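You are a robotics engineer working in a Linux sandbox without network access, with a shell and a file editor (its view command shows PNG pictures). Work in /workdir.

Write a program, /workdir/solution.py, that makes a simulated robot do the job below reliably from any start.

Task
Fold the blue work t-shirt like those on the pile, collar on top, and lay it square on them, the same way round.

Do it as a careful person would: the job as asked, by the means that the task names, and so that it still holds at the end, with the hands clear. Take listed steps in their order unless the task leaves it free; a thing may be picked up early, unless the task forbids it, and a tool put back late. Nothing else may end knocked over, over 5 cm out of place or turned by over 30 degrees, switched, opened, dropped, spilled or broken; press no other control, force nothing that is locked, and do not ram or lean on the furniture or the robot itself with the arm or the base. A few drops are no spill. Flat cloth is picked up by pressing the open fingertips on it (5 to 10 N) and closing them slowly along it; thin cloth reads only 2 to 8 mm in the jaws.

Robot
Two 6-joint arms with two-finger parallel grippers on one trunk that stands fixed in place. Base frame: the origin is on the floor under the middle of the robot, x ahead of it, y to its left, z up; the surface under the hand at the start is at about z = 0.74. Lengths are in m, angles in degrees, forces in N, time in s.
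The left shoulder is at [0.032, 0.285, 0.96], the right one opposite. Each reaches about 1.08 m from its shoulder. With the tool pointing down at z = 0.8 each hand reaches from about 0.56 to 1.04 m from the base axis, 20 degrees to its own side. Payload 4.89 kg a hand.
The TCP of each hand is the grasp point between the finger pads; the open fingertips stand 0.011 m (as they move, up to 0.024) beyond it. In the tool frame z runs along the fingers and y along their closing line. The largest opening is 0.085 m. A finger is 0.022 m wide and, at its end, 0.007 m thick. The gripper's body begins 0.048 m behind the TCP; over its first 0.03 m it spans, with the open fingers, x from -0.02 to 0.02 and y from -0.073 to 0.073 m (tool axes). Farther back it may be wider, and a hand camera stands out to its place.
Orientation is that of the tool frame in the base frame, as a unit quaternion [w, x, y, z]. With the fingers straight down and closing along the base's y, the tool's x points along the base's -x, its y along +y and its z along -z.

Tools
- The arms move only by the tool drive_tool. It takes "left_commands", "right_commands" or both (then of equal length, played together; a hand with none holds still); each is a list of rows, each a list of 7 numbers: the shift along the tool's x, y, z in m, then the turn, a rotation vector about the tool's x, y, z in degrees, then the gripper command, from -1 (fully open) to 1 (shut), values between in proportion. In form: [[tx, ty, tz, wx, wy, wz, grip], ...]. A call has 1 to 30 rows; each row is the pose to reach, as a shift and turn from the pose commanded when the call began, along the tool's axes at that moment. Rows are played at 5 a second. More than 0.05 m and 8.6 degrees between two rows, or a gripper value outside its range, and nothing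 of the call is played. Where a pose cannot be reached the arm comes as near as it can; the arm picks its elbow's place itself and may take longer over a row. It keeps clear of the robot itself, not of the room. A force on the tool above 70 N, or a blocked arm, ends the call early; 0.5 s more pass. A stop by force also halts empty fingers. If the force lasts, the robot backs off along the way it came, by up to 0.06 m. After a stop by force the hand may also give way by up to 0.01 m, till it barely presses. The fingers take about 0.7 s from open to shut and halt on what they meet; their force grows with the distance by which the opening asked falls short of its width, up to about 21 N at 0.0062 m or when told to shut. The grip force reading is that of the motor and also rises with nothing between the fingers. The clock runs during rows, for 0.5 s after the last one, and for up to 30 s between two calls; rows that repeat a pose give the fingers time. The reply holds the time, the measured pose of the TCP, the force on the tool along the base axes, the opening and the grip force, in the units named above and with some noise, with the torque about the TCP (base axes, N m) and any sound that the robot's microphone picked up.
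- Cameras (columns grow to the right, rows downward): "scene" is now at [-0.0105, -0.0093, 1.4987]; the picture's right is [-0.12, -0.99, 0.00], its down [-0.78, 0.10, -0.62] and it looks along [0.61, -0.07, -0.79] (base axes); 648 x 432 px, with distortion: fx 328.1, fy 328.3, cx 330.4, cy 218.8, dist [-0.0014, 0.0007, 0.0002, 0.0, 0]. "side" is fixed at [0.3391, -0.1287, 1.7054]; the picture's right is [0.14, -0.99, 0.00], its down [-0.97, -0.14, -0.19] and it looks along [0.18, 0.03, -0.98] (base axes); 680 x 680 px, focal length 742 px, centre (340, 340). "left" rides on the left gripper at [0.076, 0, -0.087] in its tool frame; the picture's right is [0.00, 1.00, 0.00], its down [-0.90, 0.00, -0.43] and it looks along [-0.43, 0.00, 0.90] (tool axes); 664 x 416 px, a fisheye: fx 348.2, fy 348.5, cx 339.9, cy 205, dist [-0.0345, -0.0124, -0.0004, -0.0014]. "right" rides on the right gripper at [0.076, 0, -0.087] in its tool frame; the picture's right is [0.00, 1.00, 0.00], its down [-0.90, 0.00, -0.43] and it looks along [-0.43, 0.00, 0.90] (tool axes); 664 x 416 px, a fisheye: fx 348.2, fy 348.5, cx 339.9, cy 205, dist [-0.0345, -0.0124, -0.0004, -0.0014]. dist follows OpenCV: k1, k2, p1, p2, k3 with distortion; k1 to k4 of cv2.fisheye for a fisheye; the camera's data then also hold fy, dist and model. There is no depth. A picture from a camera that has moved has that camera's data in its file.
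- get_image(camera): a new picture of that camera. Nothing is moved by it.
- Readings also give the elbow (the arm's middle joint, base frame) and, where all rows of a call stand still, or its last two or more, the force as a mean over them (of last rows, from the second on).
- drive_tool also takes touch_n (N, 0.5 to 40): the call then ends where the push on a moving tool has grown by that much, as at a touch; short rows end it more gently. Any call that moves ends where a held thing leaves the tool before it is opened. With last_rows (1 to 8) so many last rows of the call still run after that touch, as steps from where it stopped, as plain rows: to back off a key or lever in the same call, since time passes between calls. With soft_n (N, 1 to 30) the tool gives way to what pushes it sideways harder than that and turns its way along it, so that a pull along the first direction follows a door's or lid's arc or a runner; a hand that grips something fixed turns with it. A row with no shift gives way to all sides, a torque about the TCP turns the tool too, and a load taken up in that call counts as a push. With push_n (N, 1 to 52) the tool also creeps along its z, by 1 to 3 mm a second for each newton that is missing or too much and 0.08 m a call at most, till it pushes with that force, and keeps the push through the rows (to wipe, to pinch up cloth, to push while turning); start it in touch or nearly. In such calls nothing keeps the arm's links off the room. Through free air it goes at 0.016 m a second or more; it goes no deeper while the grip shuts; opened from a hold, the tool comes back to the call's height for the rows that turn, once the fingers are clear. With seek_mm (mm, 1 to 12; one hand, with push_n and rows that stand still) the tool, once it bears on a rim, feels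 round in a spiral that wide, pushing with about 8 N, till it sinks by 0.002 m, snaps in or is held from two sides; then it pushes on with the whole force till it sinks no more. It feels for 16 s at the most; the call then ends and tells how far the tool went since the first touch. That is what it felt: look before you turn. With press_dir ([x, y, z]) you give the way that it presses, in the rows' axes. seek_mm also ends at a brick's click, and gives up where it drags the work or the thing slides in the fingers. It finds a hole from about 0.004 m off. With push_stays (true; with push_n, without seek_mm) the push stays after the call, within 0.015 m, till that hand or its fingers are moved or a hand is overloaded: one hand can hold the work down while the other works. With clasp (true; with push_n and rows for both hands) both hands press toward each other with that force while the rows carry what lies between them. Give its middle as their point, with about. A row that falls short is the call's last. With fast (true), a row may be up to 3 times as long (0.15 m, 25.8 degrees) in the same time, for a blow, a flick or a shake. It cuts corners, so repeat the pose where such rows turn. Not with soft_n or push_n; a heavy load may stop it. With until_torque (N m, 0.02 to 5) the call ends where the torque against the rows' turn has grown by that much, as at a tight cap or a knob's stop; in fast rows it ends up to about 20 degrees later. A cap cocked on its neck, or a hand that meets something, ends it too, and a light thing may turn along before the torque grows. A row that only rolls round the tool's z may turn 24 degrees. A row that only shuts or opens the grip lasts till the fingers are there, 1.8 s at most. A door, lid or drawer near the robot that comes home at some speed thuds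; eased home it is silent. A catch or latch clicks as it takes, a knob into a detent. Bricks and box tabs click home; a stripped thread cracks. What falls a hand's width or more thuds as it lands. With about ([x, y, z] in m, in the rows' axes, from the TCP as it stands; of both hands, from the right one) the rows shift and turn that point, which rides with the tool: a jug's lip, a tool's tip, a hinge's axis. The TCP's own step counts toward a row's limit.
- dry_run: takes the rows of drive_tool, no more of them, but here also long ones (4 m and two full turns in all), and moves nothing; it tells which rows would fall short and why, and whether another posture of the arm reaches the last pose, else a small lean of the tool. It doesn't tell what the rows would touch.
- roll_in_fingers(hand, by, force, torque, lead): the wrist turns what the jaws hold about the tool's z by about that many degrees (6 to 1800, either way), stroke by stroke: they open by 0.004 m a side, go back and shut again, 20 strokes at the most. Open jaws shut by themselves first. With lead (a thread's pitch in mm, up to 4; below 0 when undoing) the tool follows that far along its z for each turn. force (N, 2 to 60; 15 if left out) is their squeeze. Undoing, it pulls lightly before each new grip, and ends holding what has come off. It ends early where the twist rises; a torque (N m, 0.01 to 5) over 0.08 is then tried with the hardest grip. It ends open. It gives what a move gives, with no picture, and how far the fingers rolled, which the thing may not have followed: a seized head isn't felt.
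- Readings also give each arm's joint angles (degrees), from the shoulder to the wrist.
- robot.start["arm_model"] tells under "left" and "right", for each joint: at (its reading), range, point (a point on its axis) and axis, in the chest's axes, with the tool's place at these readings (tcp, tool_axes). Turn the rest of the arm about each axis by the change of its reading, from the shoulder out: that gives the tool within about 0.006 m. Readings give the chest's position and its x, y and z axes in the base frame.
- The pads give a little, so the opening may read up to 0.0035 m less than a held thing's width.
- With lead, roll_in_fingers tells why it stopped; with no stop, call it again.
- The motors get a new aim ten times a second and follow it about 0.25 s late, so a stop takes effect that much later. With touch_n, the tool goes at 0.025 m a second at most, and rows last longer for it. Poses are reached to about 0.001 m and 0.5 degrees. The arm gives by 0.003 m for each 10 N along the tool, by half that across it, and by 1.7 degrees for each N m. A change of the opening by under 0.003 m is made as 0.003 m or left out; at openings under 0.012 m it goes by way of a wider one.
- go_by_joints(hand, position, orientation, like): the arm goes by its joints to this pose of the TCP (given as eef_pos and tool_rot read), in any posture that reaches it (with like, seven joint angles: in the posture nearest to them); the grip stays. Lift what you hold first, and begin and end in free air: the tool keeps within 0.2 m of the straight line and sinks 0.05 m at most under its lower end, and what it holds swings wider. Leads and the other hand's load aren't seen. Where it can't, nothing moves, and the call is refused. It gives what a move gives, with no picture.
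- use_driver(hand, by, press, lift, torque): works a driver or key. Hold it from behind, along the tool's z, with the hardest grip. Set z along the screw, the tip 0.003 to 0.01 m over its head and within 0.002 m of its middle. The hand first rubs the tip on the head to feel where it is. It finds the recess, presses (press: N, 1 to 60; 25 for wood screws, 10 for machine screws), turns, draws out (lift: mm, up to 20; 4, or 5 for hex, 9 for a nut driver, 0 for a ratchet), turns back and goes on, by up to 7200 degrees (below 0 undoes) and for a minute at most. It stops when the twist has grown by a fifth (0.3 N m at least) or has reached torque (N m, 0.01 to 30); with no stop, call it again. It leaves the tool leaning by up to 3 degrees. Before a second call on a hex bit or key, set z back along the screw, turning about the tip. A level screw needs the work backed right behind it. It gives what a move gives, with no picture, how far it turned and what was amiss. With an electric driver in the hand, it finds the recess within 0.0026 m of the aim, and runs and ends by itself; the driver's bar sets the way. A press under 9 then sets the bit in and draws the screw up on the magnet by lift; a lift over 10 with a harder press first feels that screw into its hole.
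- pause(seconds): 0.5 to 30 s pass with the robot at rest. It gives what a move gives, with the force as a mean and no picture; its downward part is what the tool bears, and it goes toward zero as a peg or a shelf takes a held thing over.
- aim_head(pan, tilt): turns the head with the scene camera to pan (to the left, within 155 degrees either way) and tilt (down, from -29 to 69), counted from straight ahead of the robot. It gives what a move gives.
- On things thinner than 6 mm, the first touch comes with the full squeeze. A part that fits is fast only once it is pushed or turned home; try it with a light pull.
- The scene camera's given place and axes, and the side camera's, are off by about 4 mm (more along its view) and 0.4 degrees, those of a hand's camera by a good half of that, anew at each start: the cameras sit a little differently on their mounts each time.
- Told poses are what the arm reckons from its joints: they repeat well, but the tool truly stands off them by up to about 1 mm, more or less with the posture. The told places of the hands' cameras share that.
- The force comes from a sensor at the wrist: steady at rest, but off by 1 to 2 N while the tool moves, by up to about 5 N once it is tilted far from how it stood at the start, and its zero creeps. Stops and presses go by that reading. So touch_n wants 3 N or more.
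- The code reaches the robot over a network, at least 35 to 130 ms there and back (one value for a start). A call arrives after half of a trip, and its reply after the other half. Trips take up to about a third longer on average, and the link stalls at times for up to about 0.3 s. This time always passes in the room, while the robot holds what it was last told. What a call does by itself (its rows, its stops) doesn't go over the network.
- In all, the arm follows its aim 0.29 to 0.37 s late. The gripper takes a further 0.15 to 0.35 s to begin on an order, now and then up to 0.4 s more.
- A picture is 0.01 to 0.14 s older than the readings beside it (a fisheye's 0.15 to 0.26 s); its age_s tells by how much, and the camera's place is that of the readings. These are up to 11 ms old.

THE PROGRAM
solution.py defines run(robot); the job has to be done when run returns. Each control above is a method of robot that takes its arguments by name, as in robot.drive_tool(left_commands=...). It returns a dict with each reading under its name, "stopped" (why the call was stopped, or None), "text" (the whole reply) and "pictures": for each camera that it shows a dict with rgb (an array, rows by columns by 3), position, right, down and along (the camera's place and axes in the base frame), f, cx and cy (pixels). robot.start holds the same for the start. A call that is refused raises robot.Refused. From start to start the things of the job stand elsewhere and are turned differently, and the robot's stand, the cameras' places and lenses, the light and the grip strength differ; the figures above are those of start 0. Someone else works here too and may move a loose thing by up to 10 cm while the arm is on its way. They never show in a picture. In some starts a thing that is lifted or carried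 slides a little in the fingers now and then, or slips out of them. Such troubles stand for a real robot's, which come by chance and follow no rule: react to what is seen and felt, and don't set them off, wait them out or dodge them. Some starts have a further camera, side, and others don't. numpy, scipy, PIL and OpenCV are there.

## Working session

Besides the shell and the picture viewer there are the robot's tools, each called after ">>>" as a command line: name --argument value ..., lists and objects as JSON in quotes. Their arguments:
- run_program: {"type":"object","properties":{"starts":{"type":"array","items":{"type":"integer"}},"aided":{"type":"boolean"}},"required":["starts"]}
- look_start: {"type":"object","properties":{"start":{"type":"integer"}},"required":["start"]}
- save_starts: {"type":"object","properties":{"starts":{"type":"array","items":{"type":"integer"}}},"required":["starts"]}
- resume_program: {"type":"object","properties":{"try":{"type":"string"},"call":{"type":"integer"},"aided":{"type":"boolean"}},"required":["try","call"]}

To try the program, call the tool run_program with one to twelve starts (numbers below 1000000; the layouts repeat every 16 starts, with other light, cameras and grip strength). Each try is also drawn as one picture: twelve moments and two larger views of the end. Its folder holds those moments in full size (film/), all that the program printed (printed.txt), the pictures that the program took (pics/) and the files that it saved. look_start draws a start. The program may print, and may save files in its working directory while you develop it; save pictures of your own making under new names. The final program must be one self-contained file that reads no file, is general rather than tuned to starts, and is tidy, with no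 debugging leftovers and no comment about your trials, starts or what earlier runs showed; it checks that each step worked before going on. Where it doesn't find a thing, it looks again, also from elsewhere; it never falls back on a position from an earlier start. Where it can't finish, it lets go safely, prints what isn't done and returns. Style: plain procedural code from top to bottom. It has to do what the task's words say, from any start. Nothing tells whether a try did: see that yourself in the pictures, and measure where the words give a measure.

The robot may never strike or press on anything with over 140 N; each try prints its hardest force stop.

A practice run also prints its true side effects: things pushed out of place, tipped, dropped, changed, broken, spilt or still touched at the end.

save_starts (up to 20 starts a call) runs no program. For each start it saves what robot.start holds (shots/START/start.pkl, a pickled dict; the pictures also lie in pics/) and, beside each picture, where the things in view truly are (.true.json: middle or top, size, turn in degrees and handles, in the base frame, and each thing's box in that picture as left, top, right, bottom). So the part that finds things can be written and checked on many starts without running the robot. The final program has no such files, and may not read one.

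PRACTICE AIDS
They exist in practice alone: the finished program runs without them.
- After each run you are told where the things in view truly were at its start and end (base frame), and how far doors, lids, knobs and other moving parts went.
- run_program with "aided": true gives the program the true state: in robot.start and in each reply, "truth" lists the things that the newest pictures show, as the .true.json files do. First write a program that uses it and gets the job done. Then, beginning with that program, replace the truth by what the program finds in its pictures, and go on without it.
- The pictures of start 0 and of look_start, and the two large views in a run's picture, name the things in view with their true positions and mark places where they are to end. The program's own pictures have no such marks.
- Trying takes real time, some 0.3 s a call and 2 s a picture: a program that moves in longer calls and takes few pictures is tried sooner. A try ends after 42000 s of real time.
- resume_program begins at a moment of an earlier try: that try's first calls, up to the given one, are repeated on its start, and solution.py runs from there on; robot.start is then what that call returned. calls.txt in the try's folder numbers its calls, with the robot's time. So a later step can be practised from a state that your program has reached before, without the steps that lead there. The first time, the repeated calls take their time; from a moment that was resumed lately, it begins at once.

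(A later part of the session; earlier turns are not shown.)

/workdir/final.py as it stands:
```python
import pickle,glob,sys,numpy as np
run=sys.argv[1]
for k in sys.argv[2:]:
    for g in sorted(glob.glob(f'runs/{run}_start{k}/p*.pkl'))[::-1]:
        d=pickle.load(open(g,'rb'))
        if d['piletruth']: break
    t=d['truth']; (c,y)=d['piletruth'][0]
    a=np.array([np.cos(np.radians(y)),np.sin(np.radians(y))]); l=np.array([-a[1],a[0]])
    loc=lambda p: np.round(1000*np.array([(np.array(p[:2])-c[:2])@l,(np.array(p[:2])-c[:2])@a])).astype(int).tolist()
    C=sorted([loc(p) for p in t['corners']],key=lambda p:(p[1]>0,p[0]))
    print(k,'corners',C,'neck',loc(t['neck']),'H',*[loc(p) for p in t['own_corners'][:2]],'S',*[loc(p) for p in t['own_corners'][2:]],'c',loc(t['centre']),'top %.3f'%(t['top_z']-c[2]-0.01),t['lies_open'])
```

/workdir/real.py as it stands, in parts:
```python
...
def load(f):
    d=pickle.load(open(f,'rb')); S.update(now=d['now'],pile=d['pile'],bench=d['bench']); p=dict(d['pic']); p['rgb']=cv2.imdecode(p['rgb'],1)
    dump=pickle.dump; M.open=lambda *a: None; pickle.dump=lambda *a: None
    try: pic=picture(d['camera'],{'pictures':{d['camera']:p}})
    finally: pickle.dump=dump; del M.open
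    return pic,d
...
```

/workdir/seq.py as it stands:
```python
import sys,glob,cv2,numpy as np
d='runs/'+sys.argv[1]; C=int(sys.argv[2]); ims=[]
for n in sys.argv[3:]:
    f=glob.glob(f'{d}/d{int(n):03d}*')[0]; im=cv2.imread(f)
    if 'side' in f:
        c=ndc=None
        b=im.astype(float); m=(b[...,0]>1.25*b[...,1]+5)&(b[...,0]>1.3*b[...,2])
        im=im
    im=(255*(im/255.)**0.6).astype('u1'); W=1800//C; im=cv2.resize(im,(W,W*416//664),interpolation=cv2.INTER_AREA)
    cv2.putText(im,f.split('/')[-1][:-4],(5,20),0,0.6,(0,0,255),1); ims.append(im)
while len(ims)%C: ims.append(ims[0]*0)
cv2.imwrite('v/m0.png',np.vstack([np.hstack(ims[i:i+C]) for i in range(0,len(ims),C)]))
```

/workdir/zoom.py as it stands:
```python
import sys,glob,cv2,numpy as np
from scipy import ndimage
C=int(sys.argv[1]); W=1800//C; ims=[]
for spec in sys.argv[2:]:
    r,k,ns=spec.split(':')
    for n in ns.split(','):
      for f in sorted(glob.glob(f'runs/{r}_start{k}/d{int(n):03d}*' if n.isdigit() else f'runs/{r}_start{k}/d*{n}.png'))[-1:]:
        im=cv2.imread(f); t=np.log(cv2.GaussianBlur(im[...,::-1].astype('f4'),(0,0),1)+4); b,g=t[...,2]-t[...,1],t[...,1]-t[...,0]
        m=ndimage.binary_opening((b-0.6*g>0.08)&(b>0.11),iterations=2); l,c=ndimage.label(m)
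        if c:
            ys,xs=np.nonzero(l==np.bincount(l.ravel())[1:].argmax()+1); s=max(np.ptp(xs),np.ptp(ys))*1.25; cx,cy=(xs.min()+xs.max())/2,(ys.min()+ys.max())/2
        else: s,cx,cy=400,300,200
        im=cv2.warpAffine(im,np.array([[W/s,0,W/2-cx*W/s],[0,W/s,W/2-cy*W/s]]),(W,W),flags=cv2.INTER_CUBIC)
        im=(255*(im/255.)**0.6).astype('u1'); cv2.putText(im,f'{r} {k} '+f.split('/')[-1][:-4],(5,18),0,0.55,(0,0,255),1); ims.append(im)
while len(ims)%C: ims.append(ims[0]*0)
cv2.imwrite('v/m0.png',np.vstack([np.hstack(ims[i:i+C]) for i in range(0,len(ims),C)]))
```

View /workdir/v/m0.png

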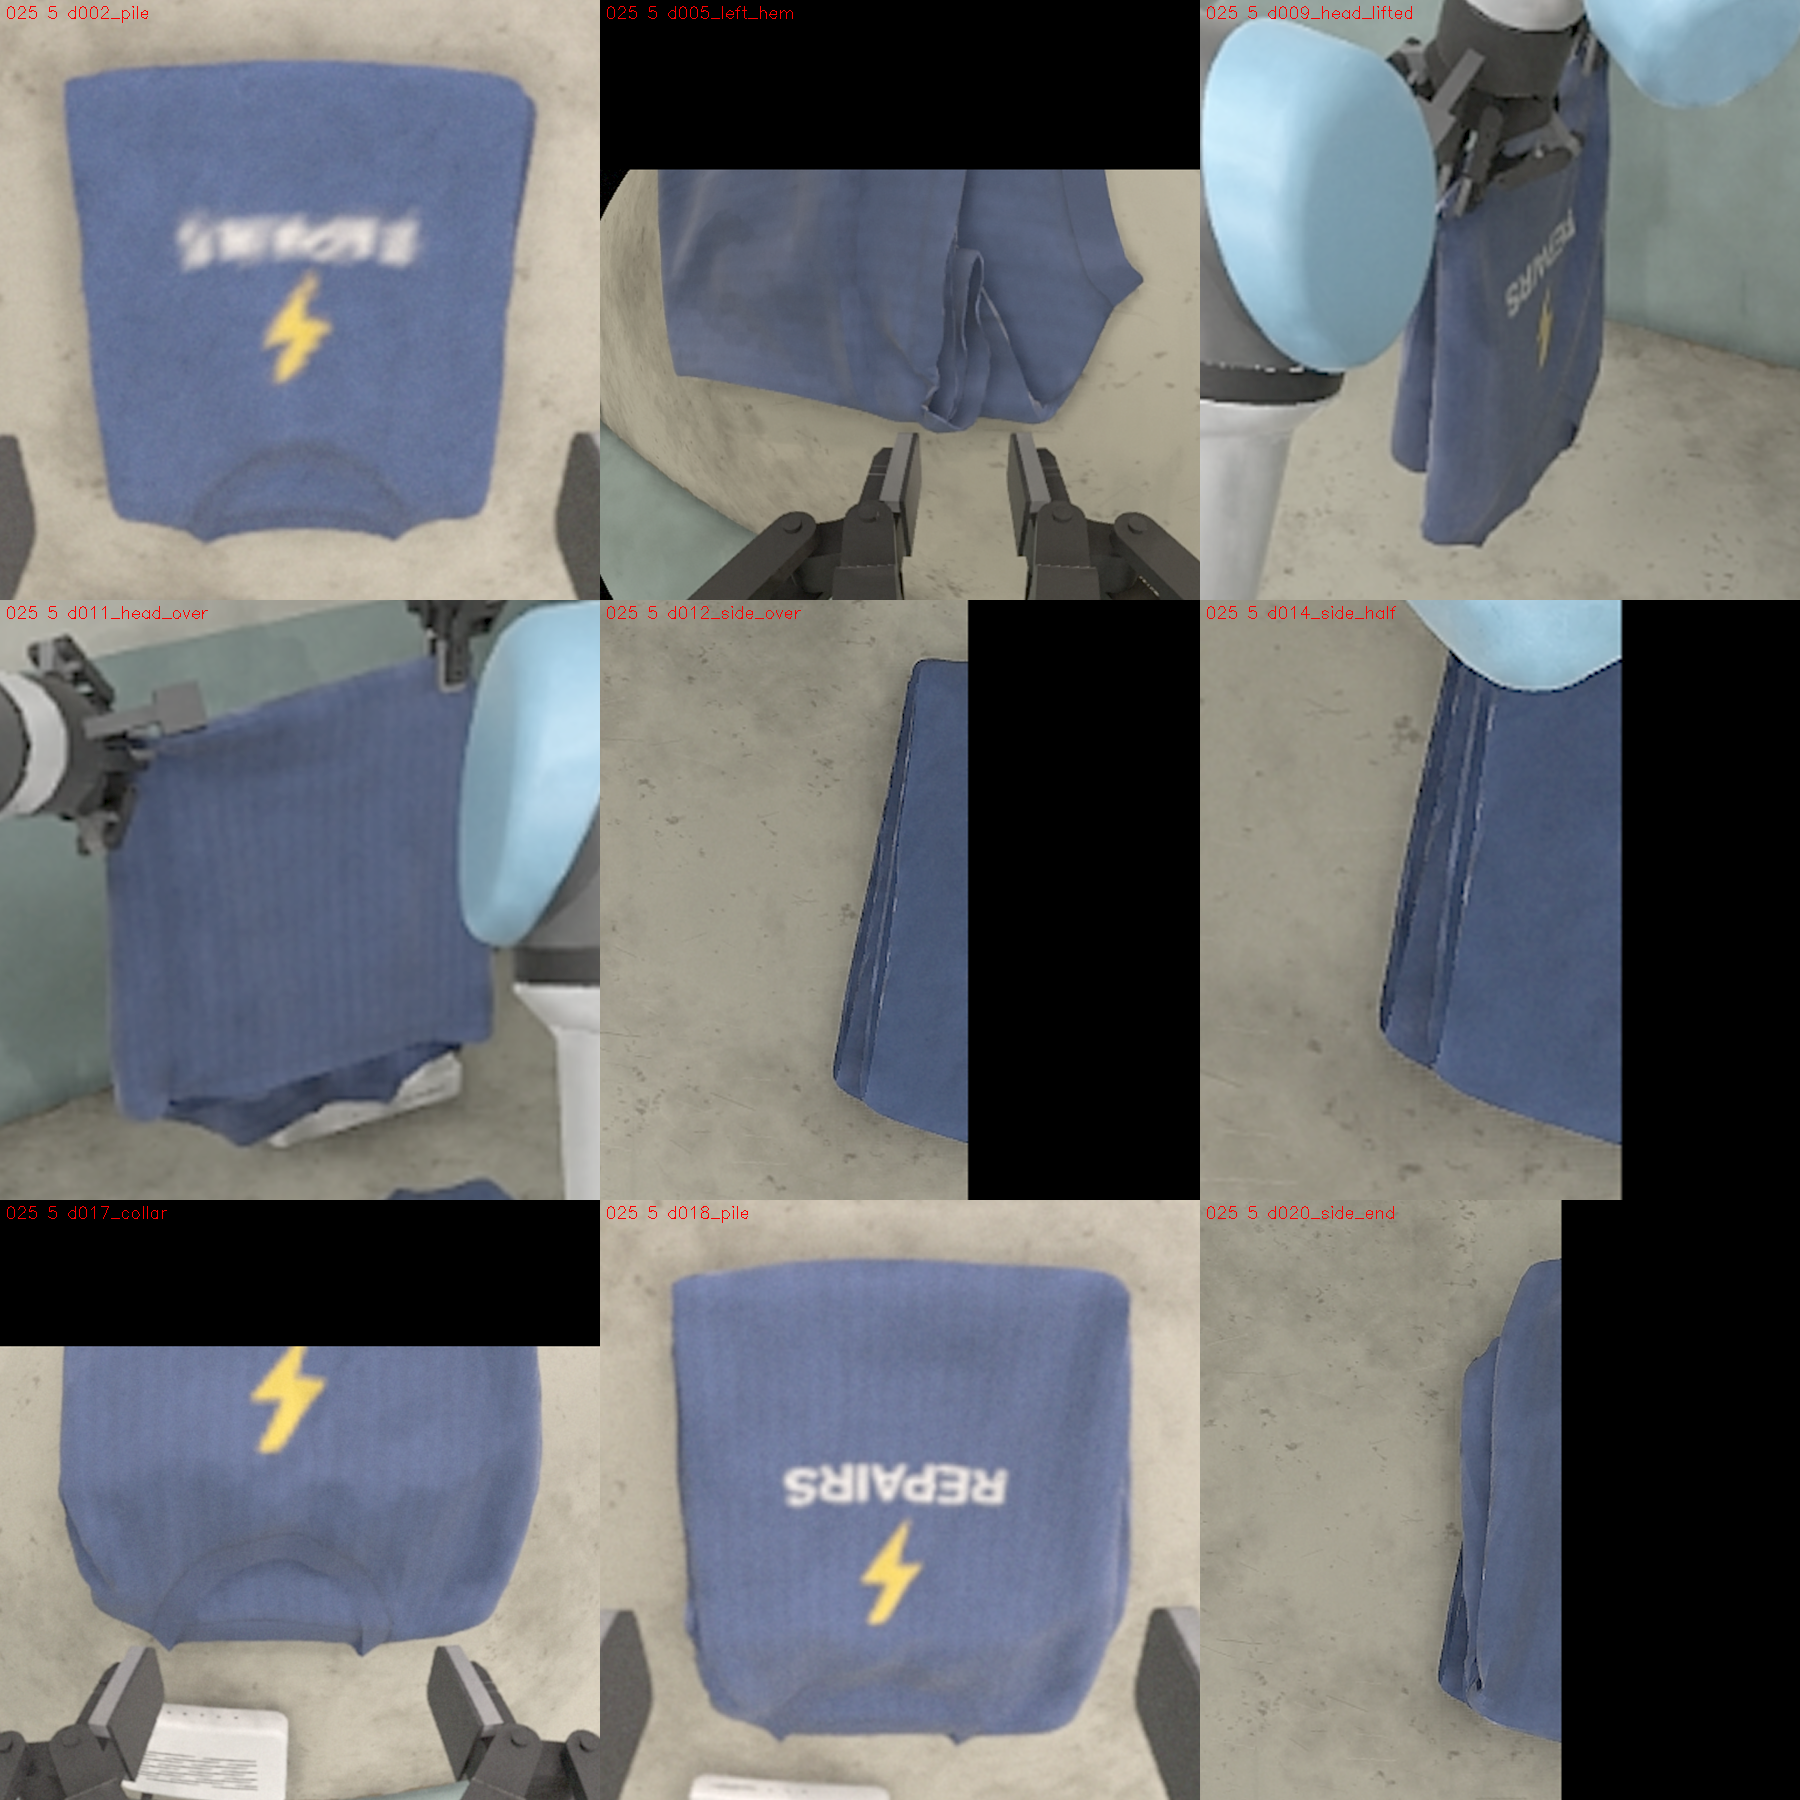

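```bash
cd /workdir && export OMP_NUM_THREADS=1 OPENBLAS_NUM_THREADS=1 && python3 final.py 025 5; python3 final.py 028 5;  python3 final.py 026 $(ls runs | grep ^026 | sed 's/.*start//'); grep -v "^   pic" runs/025_start5/log.txt | cut -c1-260 | tail -60
```

```text
5 corners [[-131, -180], [136, -173], [-154, 151], [140, 163]] neck [-28, 190] H [120, 109] [-100, 98] S [-28, 98] [17, 114] c [-1, -9] top 0.044 0.33
5 corners [[-120, -209], [156, -186], [-124, 92], [142, 138]] neck [-4, 124] H [39, 84] [-64, 67] S [62, -33] [-22, 46] c [12, -51] top 0.058 0.28
32 corners [[403, 194], [472, 16], [525, 260], [640, 150]] neck [485, 151] H [472, 16] [533, 67] S [490, 44] [514, 203] c [516, 141] top 0.095 0.13
33 corners [[-148, -151], [137, -158], [-137, 140], [144, 144]] neck [-4, 148] H [65, 144] [-80, 142] S [30, -8] [-37, -6] c [-2, -13] top 0.044 0.27
35 corners [[366, -74], [595, -46], [434, 148], [561, 132]] neck [541, -33] H [442, -29] [540, -22] S [570, -51] [507, -20] c [492, 34] top 0.102 0.14
36 corners [[-162, -166], [123, -160], [-135, 152], [122, 147]] neck [3, 153] H [103, 111] [-63, 125] S [46, 46] [-48, 13] c [-8, -16] top 0.040 0.28
38 corners [[-128, -154], [141, -151], [-135, 145], [113, 161]] neck [-3, 163] H [14, 147] [-78, 119] S [39, 21] [-62, 22] c [-4, -11] top 0.046 0.26
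39 corners [[471, -313], [932, -285], [1046, -92], [408, 130]] neck [859, -292] H [391, 72] [613, -195] S [1039, -133] [495, -321] c [702, -92] top 0.121 0.55
40 corners [[-149, -159], [137, -156], [-122, 150], [148, 142]] neck [21, 147] H [60, 161] [-31, 148] S [37, 0] [-53, 15] c [2, -14] top 0.037 0.27
42 corners [[-143, -151], [145, -173], [-123, 149], [136, 147]] neck [-5, 154] H [69, 106] [-87, 119] S [37, 2] [-48, 29] c [-2, -20] top 0.051 0.28
43 corners [[358, 219], [443, 66], [595, 346], [649, 245]] neck [545, 212] H [484, 79] [497, 172] S [488, 107] [458, 314] c [512, 210] top 0.092 0.16
44 corners [[-121, -171], [153, -156], [-132, 144], [117, 163]] neck [-16, 148] H [25, 137] [-56, 141] S [51, 17] [-56, 37] c [1, -12] top 0.041 0.27
46 corners [[-129, -159], [147, -140], [-137, 152], [121, 153]] neck [-17, 160] H [14, 129] [-53, 133] S [53, 19] [-58, 37] c [0, -12] top 0.045 0.26
47 corners [[-140, -172], [141, -167], [-144, 127], [115, 145]] neck [-18, 130] H [28, 128] [-78, 126] S [46, -16] [-63, 14] c [-6, -28] top 0.044 0.26
   truth right [[0.671, -0.214, 0.747], [0.567, -0.229, 0.763], [0.696, 0.298, 0.767], [0.576, 0.323, 0.745]] [0.619, 0.44, 0.742] 0.53 0.771
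strip side 1 [(0.07, 0.125), (0.12, 0.132), (0.16, 0.133), (0.21, 0.131), (0.25, 0.132), (0.5, 0.135), (0.54, 0.136), (0.58, 0.135), (0.62, 0.136)]
strip side -1 [(0.07, -0.15), (0.12, -0.149), (0.16, -0.15), (0.21, -0.149), (0.25, -0.147), (0.3, -0.147), (0.54, -0.148), (0.58, -0.146), (0.62, -0.143)]
strip [0.632, 0.454, -90.305] length 0.679 width 0.281
halves [0.135, 0.139, 0.14, 0.142, 0.144]
t=163.7 n=10 real=1 | l [0.64  0.304 1.009] F[-0.1, 0.0, 0.5] w=0.0851 | r [ 0.369 -0.465  1.137] F[0.5, 0.4, 0.7] w=0.0851
   truth right [[0.671, -0.214, 0.747], [0.567, -0.229, 0.763], [0.696, 0.298, 0.767], [0.576, 0.323, 0.745]] [0.619, 0.44, 0.742] 0.53 0.771
pile seen [0.541, -0.482, -5.339] 0.269 [([0.538, -0.479, 0.769], -5.0), ([0.554, -0.482, 0.749], -8.0)]
pile goal [0.541, -0.482, -5.339]
t=165.5 n=3 real=1 | l [0.64  0.304 1.009] F[0.0, -0.1, 0.3] w=0.0851 | r [ 0.372 -0.466  1.14 ] F[0.2, -0.1, 0.4] w=0.0851
   truth right [[0.671, -0.214, 0.747], [0.567, -0.229, 0.763], [0.696, 0.298, 0.767], [0.576, 0.323, 0.745]] [0.619, 0.44, 0.742] 0.53 0.771
t=168.2 n=9 real=1 | l [ 0.736 -0.226  0.883] F[0.5, 0.4, 0.1] w=0.0453 | r [ 0.509 -0.224  0.884] F[1.2, -1.0, 0.9] w=0.0453
   truth left [[0.671, -0.214, 0.747], [0.567, -0.229, 0.763], [0.696, 0.298, 0.767], [0.576, 0.323, 0.745]] [0.619, 0.44, 0.742] 0.53 0.771
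   truth right [[0.671, -0.214, 0.747], [0.567, -0.229, 0.763], [0.696, 0.298, 0.767], [0.576, 0.323, 0.745]] [0.619, 0.44, 0.742] 0.53 0.771
target left [0.741, -0.225] [0.005, 1.0] 0 -> [0.741, -0.222] [0.005, 1.0]
target right [0.517, -0.224] [0.005, 1.0] 0 -> [0.517, -0.23] [0.005, 1.0]
t=170.0 n=5 real=8 | l [ 0.738 -0.201  0.767] F[-1.0, 0.3, 6.6] w=0.0423 | r [ 0.51  -0.208  0.767] F[1.6, -0.5, 9.1] w=0.0428
t=173.1 n=5 real=40 | l [ 0.736 -0.182  0.769] F[-0.7, -1.0, 12.1] w=0.0069 | r [ 0.509 -0.188  0.769] F[1.8, -2.5, 11.9] w=0.006
hem pull 0.004 left [ 0.18 -0.   -0.98] -1 right [ 0.35 -0.01 -0.94] -0
t=178.3 n=21 real=63 | l [0.744 0.291 0.842] F[-0.6, -0.3, 0.6] w=0.0064 | r [0.512 0.282 0.842] F[1.0, 0.0, 0.7] w=0.006
   truth left [[0.69, 0.269, 0.837], [0.575, 0.273, 0.825], [0.697, 0.298, 0.767], [0.576, 0.323, 0.745]] [0.619, 0.44, 0.742] 0.3 0.844
   truth right [[0.69, 0.269, 0.837], [0.575, 0.273, 0.825], [0.697, 0.298, 0.767], [0.576, 0.323, 0.745]] [0.619, 0.44, 0.742] 0.3 0.844
shoulders [0.748, 0.438] [0.519, 0.434] guess [0.632, 0.431]
t=180.3 n=5 real=23 | l [0.749 0.349 0.785] F[-0.8, -0.5, 0.7] w=0.0064 | r [0.518 0.343 0.787] F[0.5, -0.5, 1.5] w=0.006
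sweep 0.057 left [-0.   -0.34 -0.94] [-0.   -0.34 -0.94] right [-0. -0. -1.] [ 0.17  0.17 -0.97]
t=183.4 n=12 real=32 | l [0.749 0.422 0.839] F[-0.2, 0.6, -0.2] w=0.0304 | r [0.514 0.411 0.839] F[1.2, -0.4, 0.1] w=0.0299
   truth left [[0.685, 0.4, 0.763], [0.584, 0.397, 0.753], [0.701, 0.317, 0.754], [0.577, 0.335, 0.745]] [0.619, 0.451, 0.742] 0.29 0.782
   truth right [[0.685, 0.4, 0.763], [0.584, 0.397, 0.753], [0.701, 0.317, 0.754], [0.577, 0.335, 0.745]] [0.619, 0.451, 0.742] 0.29 0.782
t=185.8 n=7 real=1 | l [0.748 0.081 0.883] F[-1.4, 0.8, -0.2] w=0.0504 | r [0.521 0.083 0.882] F[0.5, -0.3, -0.1] w=0.0499
   truth left [[0.685, 0.4, 0.763], [0.584, 0.397, 0.753], [0.701, 0.317, 0.754], [0.577, 0.335, 0.745]] [0.619, 0.451, 0.742] 0.29 0.782
   truth right [[0.685, 0.4, 0.763], [0.584, 0.397, 0.753], [0.701, 0.317, 0.754], [0.577, 0.335, 0.745]] [0.619, 0.451, 0.742] 0.29 0.782
target left [0.741, 0.082] [0.005, 1.0] 0 -> [0.741, 0.107] [0.005, 1.0]
target right [0.521, 0.083] [0.005, 1.0] 0 -> [0.521, 0.105] [0.005, 1.0]
t=187.7 n=5 real=14 | l [0.749 0.119 0.769] F[-2.7, 0.6, 8.6] w=0.0508 | r [0.522 0.119 0.767] F[-1.1, 1.9, 11.5] w=0.0515
t=190.0 n=5 real=41 | l [0.75  0.141 0.772] F[-1.9, -4.2, 14.7] w=0.0071 | r [0.524 0.14  0.771] F[2.4, -5.9, 23.0] w=0.008
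   truth left [[0.687, 0.396, 0.762], [0.583, 0.393, 0.752], [0.702, 0.314, 0.754], [0.577, 0.332, 0.745]] [0.619, 0.449, 0.742] 0.27 0.778
   truth right [[0.687, 0.396, 0.762], [0.583, 0.393, 0.752], [0.702, 0.314, 0.754], [0.577, 0.332, 0.745]] [0.619, 0.449, 0.742] 0.27 0.778
last grip [0.633, 0.14] 0.218 0.34
t=194.3 n=16 real=57 | l [0.748 0.308 1.196] F[-0.8, 0.0, -0.6] w=0.0069 | r [0.52  0.305 1.19 ] F[2.3, -0.2, -0.1] w=0.0071
   truth scene [[0.766, 0.339, 0.901], [0.572, 0.325, 0.889], [0.691, 0.316, 0.944], [0.611, 0.296, 0.915]] [0.621, 0.294, 0.819] 0.07 1.194
t=202.8 n=30 real=88 | l [ 0.734 -0.371  1.187] F[1.0, 1.1, -2.9] w=0.0064 | r [ 0.728 -0.613  1.205] F[0.2, 1.5, -1.0] w=0.0069
t=203.9 n=2 real=15 | l [ 0.736 -0.371  1.189] F[1.0, 0.5, -2.9] w=0.0064 | r [ 0.729 -0.613  1.205] F[0.3, 1.5, -0.1] w=0.0069
   truth scene [[0.744, -0.39, 0.898], [0.723, -0.587, 0.895], [0.749, -0.513, 0.925], [0.753, -0.478, 0.912]] [0.756, -0.518, 0.832] 0.07 1.204
t=209.8 n=15 real=60 | l [ 0.548 -0.365  0.963] F[0.9, -0.5, -0.2] w=0.006 | r [ 0.534 -0.596  0.965] F[0.4, 1.2, 0.1] w=0.0069
   truth scene [[0.698, -0.391, 0.781], [0.67, -0.591, 0.784], [0.689, -0.519, 0.783], [0.707, -0.474, 0.781]] [0.745, -0.53, 0.743] 0.21 0.964
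t=213.7 n=9 real=46 | l [ 0.406 -0.356  0.827] F[0.5, -1.3, 1.4] w=0.006 | r [ 0.385 -0.581  0.826] F[1.5, 1.5, 0.8] w=0.0071
   truth left [[0.658, -0.369, 0.781], [0.626, -0.587, 0.788], [0.633, -0.516, 0.801], [0.653, -0.473, 0.79]] [0.725, -0.525, 0.777] 0.31 0.825
   truth right [[0.658, -0.369, 0.781], [0.626, -0.587, 0.788], [0.633, -0.516, 0.801], [0.653, -0.473, 0.79]] [0.725, -0.525, 0.777] 0.31 0.825
sweep 0.045 left [-0.17  0.02 -0.98] [-0.17  0.02 -0.98] right [-0.17  0.02 -0.98] [-0.17  0.02 -0.98]
t=216.6 n=10 real=32 | l [ 0.344 -0.35   0.878] F[-0.5, 0.9, 0.0] w=0.0352 | r [ 0.323 -0.574  0.878] F[-0.4, 0.3, 0.6] w=0.0352
t=221.0 n=14 real=2 | l [0.418 0.62  1.051] F[0.1, 0.1, 0.2] w=0.0453 | r [ 0.323 -0.574  0.877] F[0.1, -0.5, 0.3] w=0.0352
t=223.7 n=10 real=1 | l [0.418 0.62  1.051] F[-0.4, -0.1, 0.7] w=0.0453 | r [ 0.641 -0.491  0.94 ] F[0.2, -0.7, -0.3] w=0.0851
   truth right [[0.657, -0.369, 0.781], [0.627, -0.587, 0.787], [0.633, -0.515, 0.799], [0.653, -0.472, 0.788]] [0.725, -0.523, 0.778] 0.33 0.823
collar [-0.016, 0.206] 0.5491369
t=225.9 n=7 real=1 | l [0.419 0.62  1.051] F[0.0, 0.3, 0.7] w=0.0453 | r [ 0.371 -0.465  1.139] F[0.4, -0.6, -0.5] w=0.0851
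   truth right [[0.657, -0.369, 0.781], [0.627, -0.587, 0.787], [0.633, -0.515, 0.799], [0.653, -0.472, 0.788]] [0.725, -0.523, 0.778] 0.33 0.823
stack [-0.154, -0.194] [0.164, 0.174] print 997 1054 [-0.006, -0.044] [-0.002, -0.078]
TROUBLE the shirt does not lie square on the pile
t=227.3 n=3 real=1 | l [0.42 0.62 1.05] F[0.0, 0.1, 0.3] w=0.0453 | r [ 0.42  -0.4    1.051] F[0.6, -0.2, 0.0] w=0.0453
   truth scene [[0.657, -0.369, 0.781], [0.627, -0.587, 0.787], [0.633, -0.515, 0.799], [0.653, -0.472, 0.788]] [0.725, -0.523, 0.778] 0.33 0.823
```

```bash
cd /workdir && export OMP_NUM_THREADS=1 OPENBLAS_NUM_THREADS=1 && ls runs/029_start5/d* runs/028_start5/d* | sed 's/.*\///' | tr '\n' ' '; python3 final.py 029 5; python3 seq.py 029_start5 4 $(seq 5 24)
```

```text
d001_strip.png d002_pile.png d003_left_look.png d004_right_look.png d005_left_look.png d006_right_look.png d007_left_open.png d008_right_open.png d009_hang.png d010_left_down.png d011_right_down.png d012_head_down.png d013_side_down.png d014_left_swept.png d015_right_swept.png d016_left_again.png d017_right_again.png d018_head_end.png d019_side_end.png d001_strip.png d002_pile.png d003_left_look.png d004_right_look.png d005_left_look.png d006_right_look.png d007_left_open.png d008_right_open.png d009_hang.png d010_left_down.png d011_right_down.png d012_head_down.png d013_side_down.png d014_left_swept.png d015_right_swept.png d016_left_again.png d017_right_again.png d018_left_lifted.png d019_right_lifted.png d020_left_drawn.png d021_right_drawn.png d022_left_done.png d023_right_done.png d024_pile.png d025_collar.png d026_head_end.png d027_side_end.png 5 corners [[-101, -151], [178, -100], [-134, 168], [100, 226]] neck [-30, 186] H [36, 129] [-59, 90] S [72, 42] [-35, 91] c [20, 20] top 0.054 0.29
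```

```bash
cd /workdir && export OMP_NUM_THREADS=1 OPENBLAS_NUM_THREADS=1 && python3 seq.py 029_start5 4 $(seq 5 24) && ls -la v/m0.png
```

```text
-rw-r--r-- 1 agent agent 3443248 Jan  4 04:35 v/m0.png
```

View /workdir/v/m0.png

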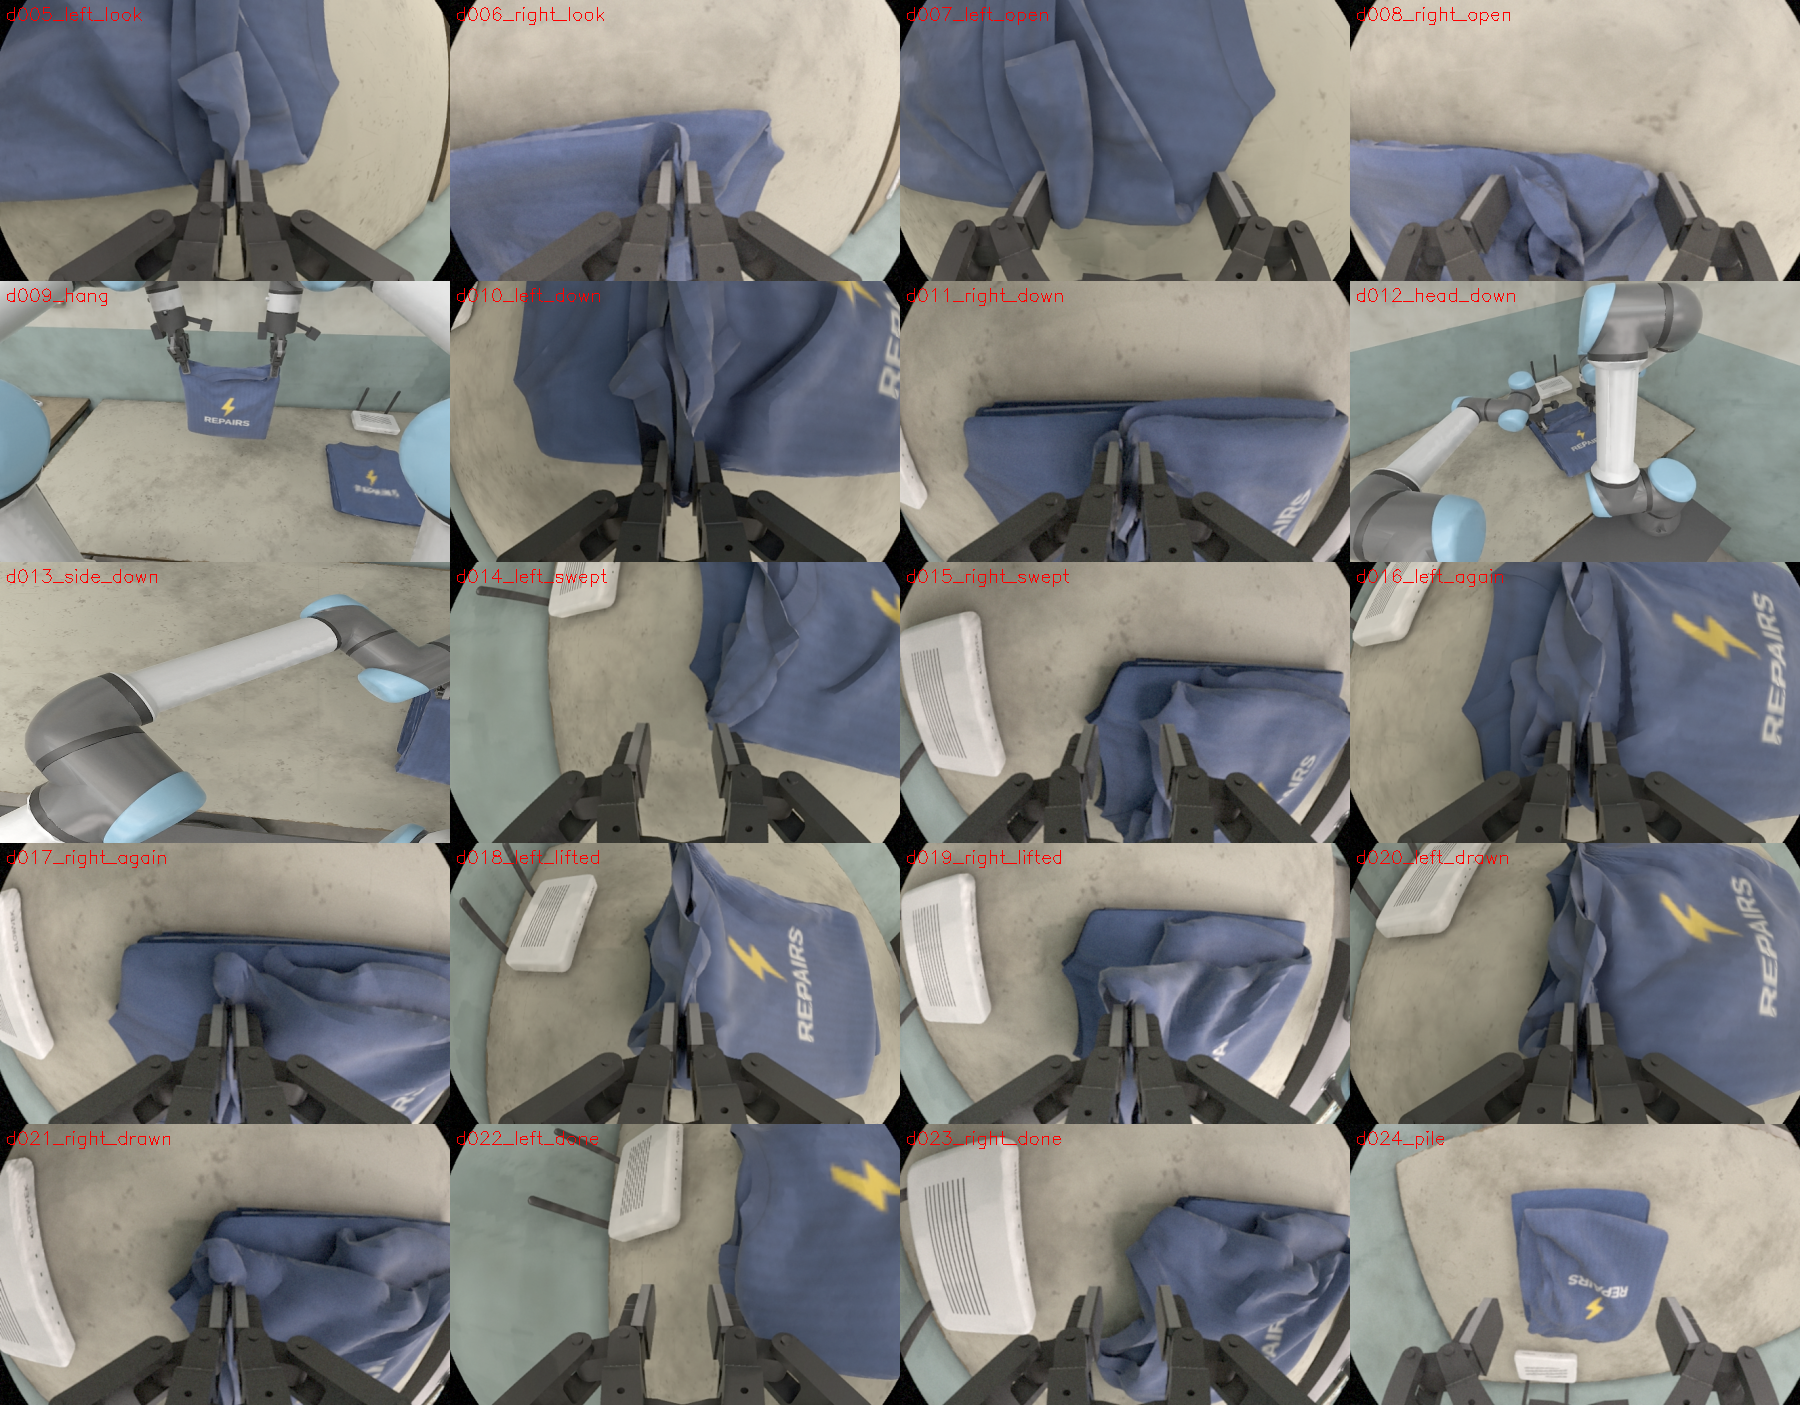

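```bash
cd /workdir && export OMP_NUM_THREADS=1 OPENBLAS_NUM_THREADS=1 && grep -h "^deep\|^last grip\|^sweep\|^collar\|^stack" runs/026_start{33,36,38,40,42,44,46,47}/log.txt | cut -c1-200; grep -n "deep\|\"on\"\|on=" old/dev026/exp.py old/dev026/fold.py; python3 zoom.py 4 $(for k in 33 36 38 40 42 44 46 47; do echo 026:$k:pile,collar; done) && ls -la v/m0.png
```

```text
deep 0.076
sweep 0.04 left [-0.5   0.01 -0.87] [-0.5   0.01 -0.87] right [-0.51  0.02 -0.86] [-0.51  0.02 -0.86]
last grip [0.615, 0.279] 0.247 0.253 0.1
sweep 0.088 left [-0.03 -0.2  -0.98] [-0.03 -0.2  -0.98] right [-0.14  0.14 -0.98] [-0.14  0.14 -0.98]
stack [-0.15, -0.188] [0.144, 0.164] print 763 997 [0.016, -0.062] [0.0, -0.076]
collar [0.003, 0.176] 0.59945005
deep 0.086
sweep 0.04 left [-0.5   0.   -0.87] [-0.5   0.   -0.87] right [-0.5   0.   -0.87] [-0.5   0.   -0.87]
last grip [0.681, 0.233] 0.248 0.252 0.11
sweep 0.098 left [ 0.22 -0.28 -0.94] [ 0.42 -0.36 -0.84] right [-0.09 -0.04 -1.  ] [ 0.29 -0.05 -0.95]
stack [-0.16, -0.188] [0.138, 0.178] print 786 1021 [-0.004, -0.05] [0.0, -0.076]
collar [0.007, 0.192] 0.5050902
deep 0.096
sweep 0.04 left [-0.5  -0.   -0.86] [-0.5  -0.   -0.86] right [-0.5   0.01 -0.87] [-0.5   0.01 -0.87]
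last grip [0.634, 0.233] 0.221 0.247 0.114
sweep 0.102 left [-0.16 -0.32 -0.94] [ 0.   -0.35 -0.94] right [-0.09  0.02 -1.  ] [-0.09  0.02 -1.  ]
stack [-0.14, -0.19] [0.148, 0.17] print 936 1081 [0.006, -0.064] [0.0, -0.078]
collar [0.001, 0.173] 0.54437864
deep 0.076
sweep 0.04 left [-0.49  0.01 -0.87] [-0.49  0.01 -0.87] right [-0.5   0.02 -0.87] [-0.5   0.02 -0.87]
last grip [0.61, 0.254] 0.221 0.261 0.093
sweep 0.081 left [-0.05 -0.35 -0.94] [-0.05 -0.35 -0.94] right [-0.09 -0.01 -1.  ] [-0.09 -0.01 -1.  ]
stack [-0.15, -0.188] [0.15, 0.174] print 819 937 [0.008, -0.07] [-0.002, -0.076]
collar [0.021, 0.176] 0.5530763
deep 0.096
sweep 0.04 left [-0.5   0.02 -0.87] [-0.5   0.02 -0.87] right [-0.5   0.03 -0.87] [-0.5   0.03 -0.87]
last grip [0.655, 0.224] 0.243 0.247 0.119
sweep 0.107 left [-0.12 -0.15 -0.98] [ 0.17 -0.38 -0.91] right [-0.09  0.03 -1.  ] [-0.12 -0.14 -0.98]
stack [-0.148, -0.188] [0.146, 0.16] print 803 980 [0.014, -0.076] [0.0, -0.078]
collar [0.012, 0.17] 0.67606896
deep 0.086
sweep 0.04 left [-0.5   0.01 -0.86] [-0.5   0.01 -0.86] right [-0.5   0.01 -0.87] [-0.5   0.01 -0.87]
last grip [0.627, 0.246] 0.233 0.256 0.107
sweep 0.095 left [ 0.16 -0.31 -0.94] [ 0.49 -0.38 -0.79] right [-0.09 -0.03 -1.  ] [-0.04 -0.19 -0.98]
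stack [-0.138, -0.19] [0.16, 0.168] print 912 1018 [0.014, -0.068] [0.0, -0.076]
collar [-0.005, 0.178] 0.7351462
deep 0.096
sweep 0.04 left [-0.5   0.01 -0.87] [-0.5   0.01 -0.87] right [-0.5   0.02 -0.87] [-0.5   0.02 -0.87]
last grip [0.637, 0.23] 0.209 0.249 0.112
sweep 0.1 left [ 0.18 -0.47 -0.86] [ 0.25 -0.6  -0.76] right [-0.07 -0.03 -1.  ] [-0.07 -0.03 -1.  ]
stack [-0.138, -0.19] [0.148, 0.164] print 753 979 [0.004, -0.064] [-0.002, -0.078]
collar [-0.003, 0.179] 0.60779995
deep 0.076
sweep 0.04 left [-0.5   0.02 -0.87] [-0.5   0.02 -0.87] right [-0.5   0.01 -0.87] [-0.5   0.01 -0.87]
last grip [0.635, 0.254] 0.241 0.258 0.099
sweep 0.087 left [-0.04 -0.19 -0.98] [-0.04 -0.19 -0.98] right [-0.09 -0.01 -1.  ] [-0.09 -0.01 -1.  ]
stack [-0.15, -0.188] [0.148, 0.158] print 945 1060 [0.002, -0.09] [0.0, -0.074]
collar [-0.004, 0.177] 0.83714527
old/dev026/exp.py:4:    S.update(lays=0, until=330, first="right", taut=4.0, drag=0.14, drop=0.1, width=0.276, length=0.37, pull=0.008, lean=45, on=0.002, deep=(0.076, 0.086, 0.096)[int(S["now"]["left_eef_pos"][0] * 1e4) % 3])  #dbg
old/dev026/exp.py:82:    note("deep", S["deep"])  #dbg
old/dev026/fold.py:135:        targets = {h: (middle + way * (width / 2 - S["deep"]) - OUT[h] * leftward(way) * span / 2, way) for h in HANDS}
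old/dev026/fold.py:162:    above = S["deep"] + top_edge(span / 2)
old/dev026/fold.py:231:    return [hanging_at(placed([0, along - (hang + above) / 2 + S["on"]], pile), PILE_TOP + up, pile[2], span + S["pull"], turns, PILE_TOP) for along, up in path]
-rw-r--r-- 1 agent agent 3396352 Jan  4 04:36 v/m0.png
```

View /workdir/v/m0.png

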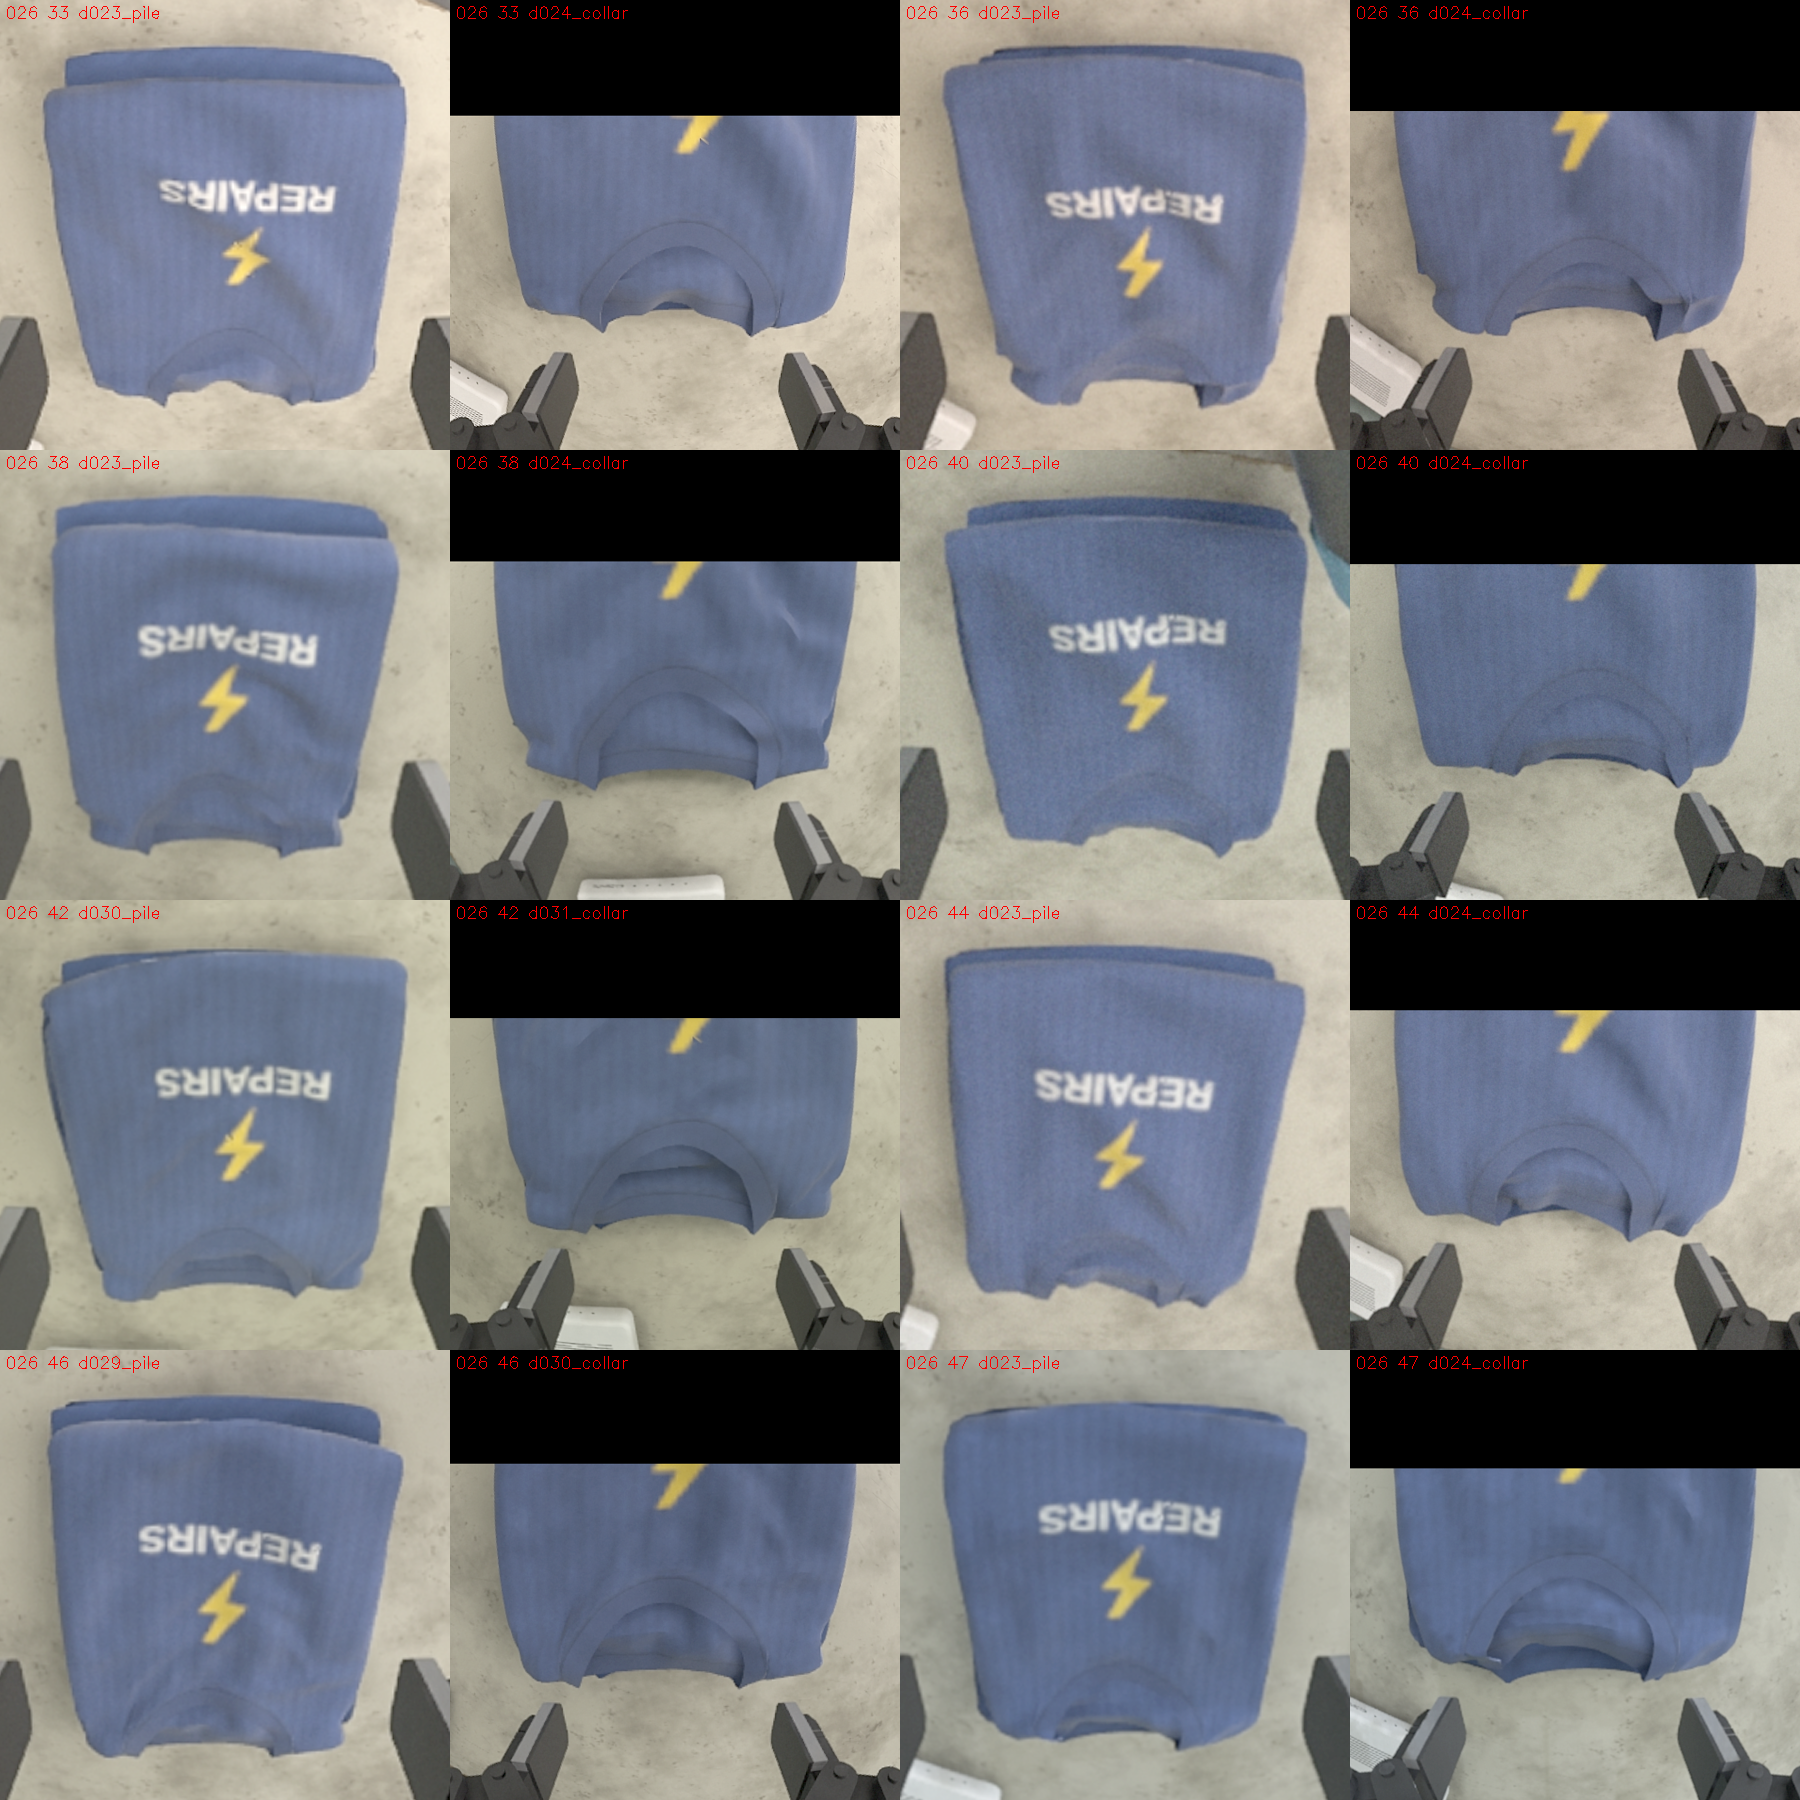

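```bash
cd /workdir && export OMP_NUM_THREADS=1 OPENBLAS_NUM_THREADS=1 && python3 - <<'E'
import pickle,glob
for k in (42,38):
    for g in sorted(glob.glob(f'runs/026_start{k}/p*.pkl'))[::-1]:
        d=pickle.load(open(g,'rb'))
        if d['piletruth']: break
    print(d['truth'])
E
ls shots | head -3; ls shots/0 shots/0/pics; cat shots/0/pics/*side.true.json | head -c 3000; cat runs/026_start42/printed.txt | tail -20
```

```text
{'name': 'blue work t-shirt', 'centre': [0.62, -0.261, 0.793], 'corners': [[0.466, -0.377, 0.814], [0.765, -0.409, 0.799], [0.808, -0.154, 0.799], [0.495, -0.089, 0.79]], 'top_z': 0.83, 'own_corners': [[0.756, -0.212, 0.781], [0.742, -0.368, 0.795], [0.648, -0.226, 0.784], [0.66, -0.314, 0.79]], 'lies_open': 0.28, 'neck': [0.791, -0.294, 0.781]}
{'name': 'blue work t-shirt', 'centre': [0.526, -0.296, 0.793], 'corners': [[0.359, -0.385, 0.783], [0.649, -0.459, 0.795], [0.72, -0.221, 0.795], [0.423, -0.124, 0.785]], 'top_z': 0.825, 'own_corners': [[0.684, -0.314, 0.786], [0.636, -0.398, 0.793], [0.567, -0.262, 0.792], [0.546, -0.36, 0.797]], 'lies_open': 0.26, 'neck': [0.696, -0.335, 0.781]}
0
1
10
shots/0:
pics
start.pkl

shots/0/pics:
000_left.json
000_left.png
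000_left.true.json
000_right.json
000_right.png
000_right.true.json
000_scene.json
000_scene.png
000_scene.true.json
000_side.json
000_side.png
000_side.true.json
{"time_s": 0.0, "things": [{"name": "blue work t-shirt", "centre": [0.54, -0.075, 0.781], "corners": [[0.396, -0.055, 0.752], [0.544, -0.189, 0.769], [0.68, -0.055, 0.742], [0.54, 0.045, 0.751]], "top_z": 0.881, "own_corners": [[0.399, -0.052, 0.742], [0.538, -0.056, 0.741], [0.467, -0.164, 0.743], [0.46, -0.007, 0.741]], "lies_open": 0.13, "neck": [0.68, -0.062, 0.749], "box": [230, 219, 410, 429]}, {"name": "folded blue work t-shirt", "centre": [0.542, -0.512, 0.769], "size": [0.286, 0.372, 0.02], "yaw": -89.0, "tilt": 0, "foot_top_z": [0.76, 0.779], "box": [545, 229, 680, 512]}, {"name": "folded blue work t-shirt", "centre": [0.559, -0.508, 0.749], "size": [0.286, 0.372, 0.02], "yaw": -92.0, "tilt": 0, "foot_top_z": [0.736, 0.762], "box": [531, 227, 606, 481]}]}The shirt lies folded on the pile.
```

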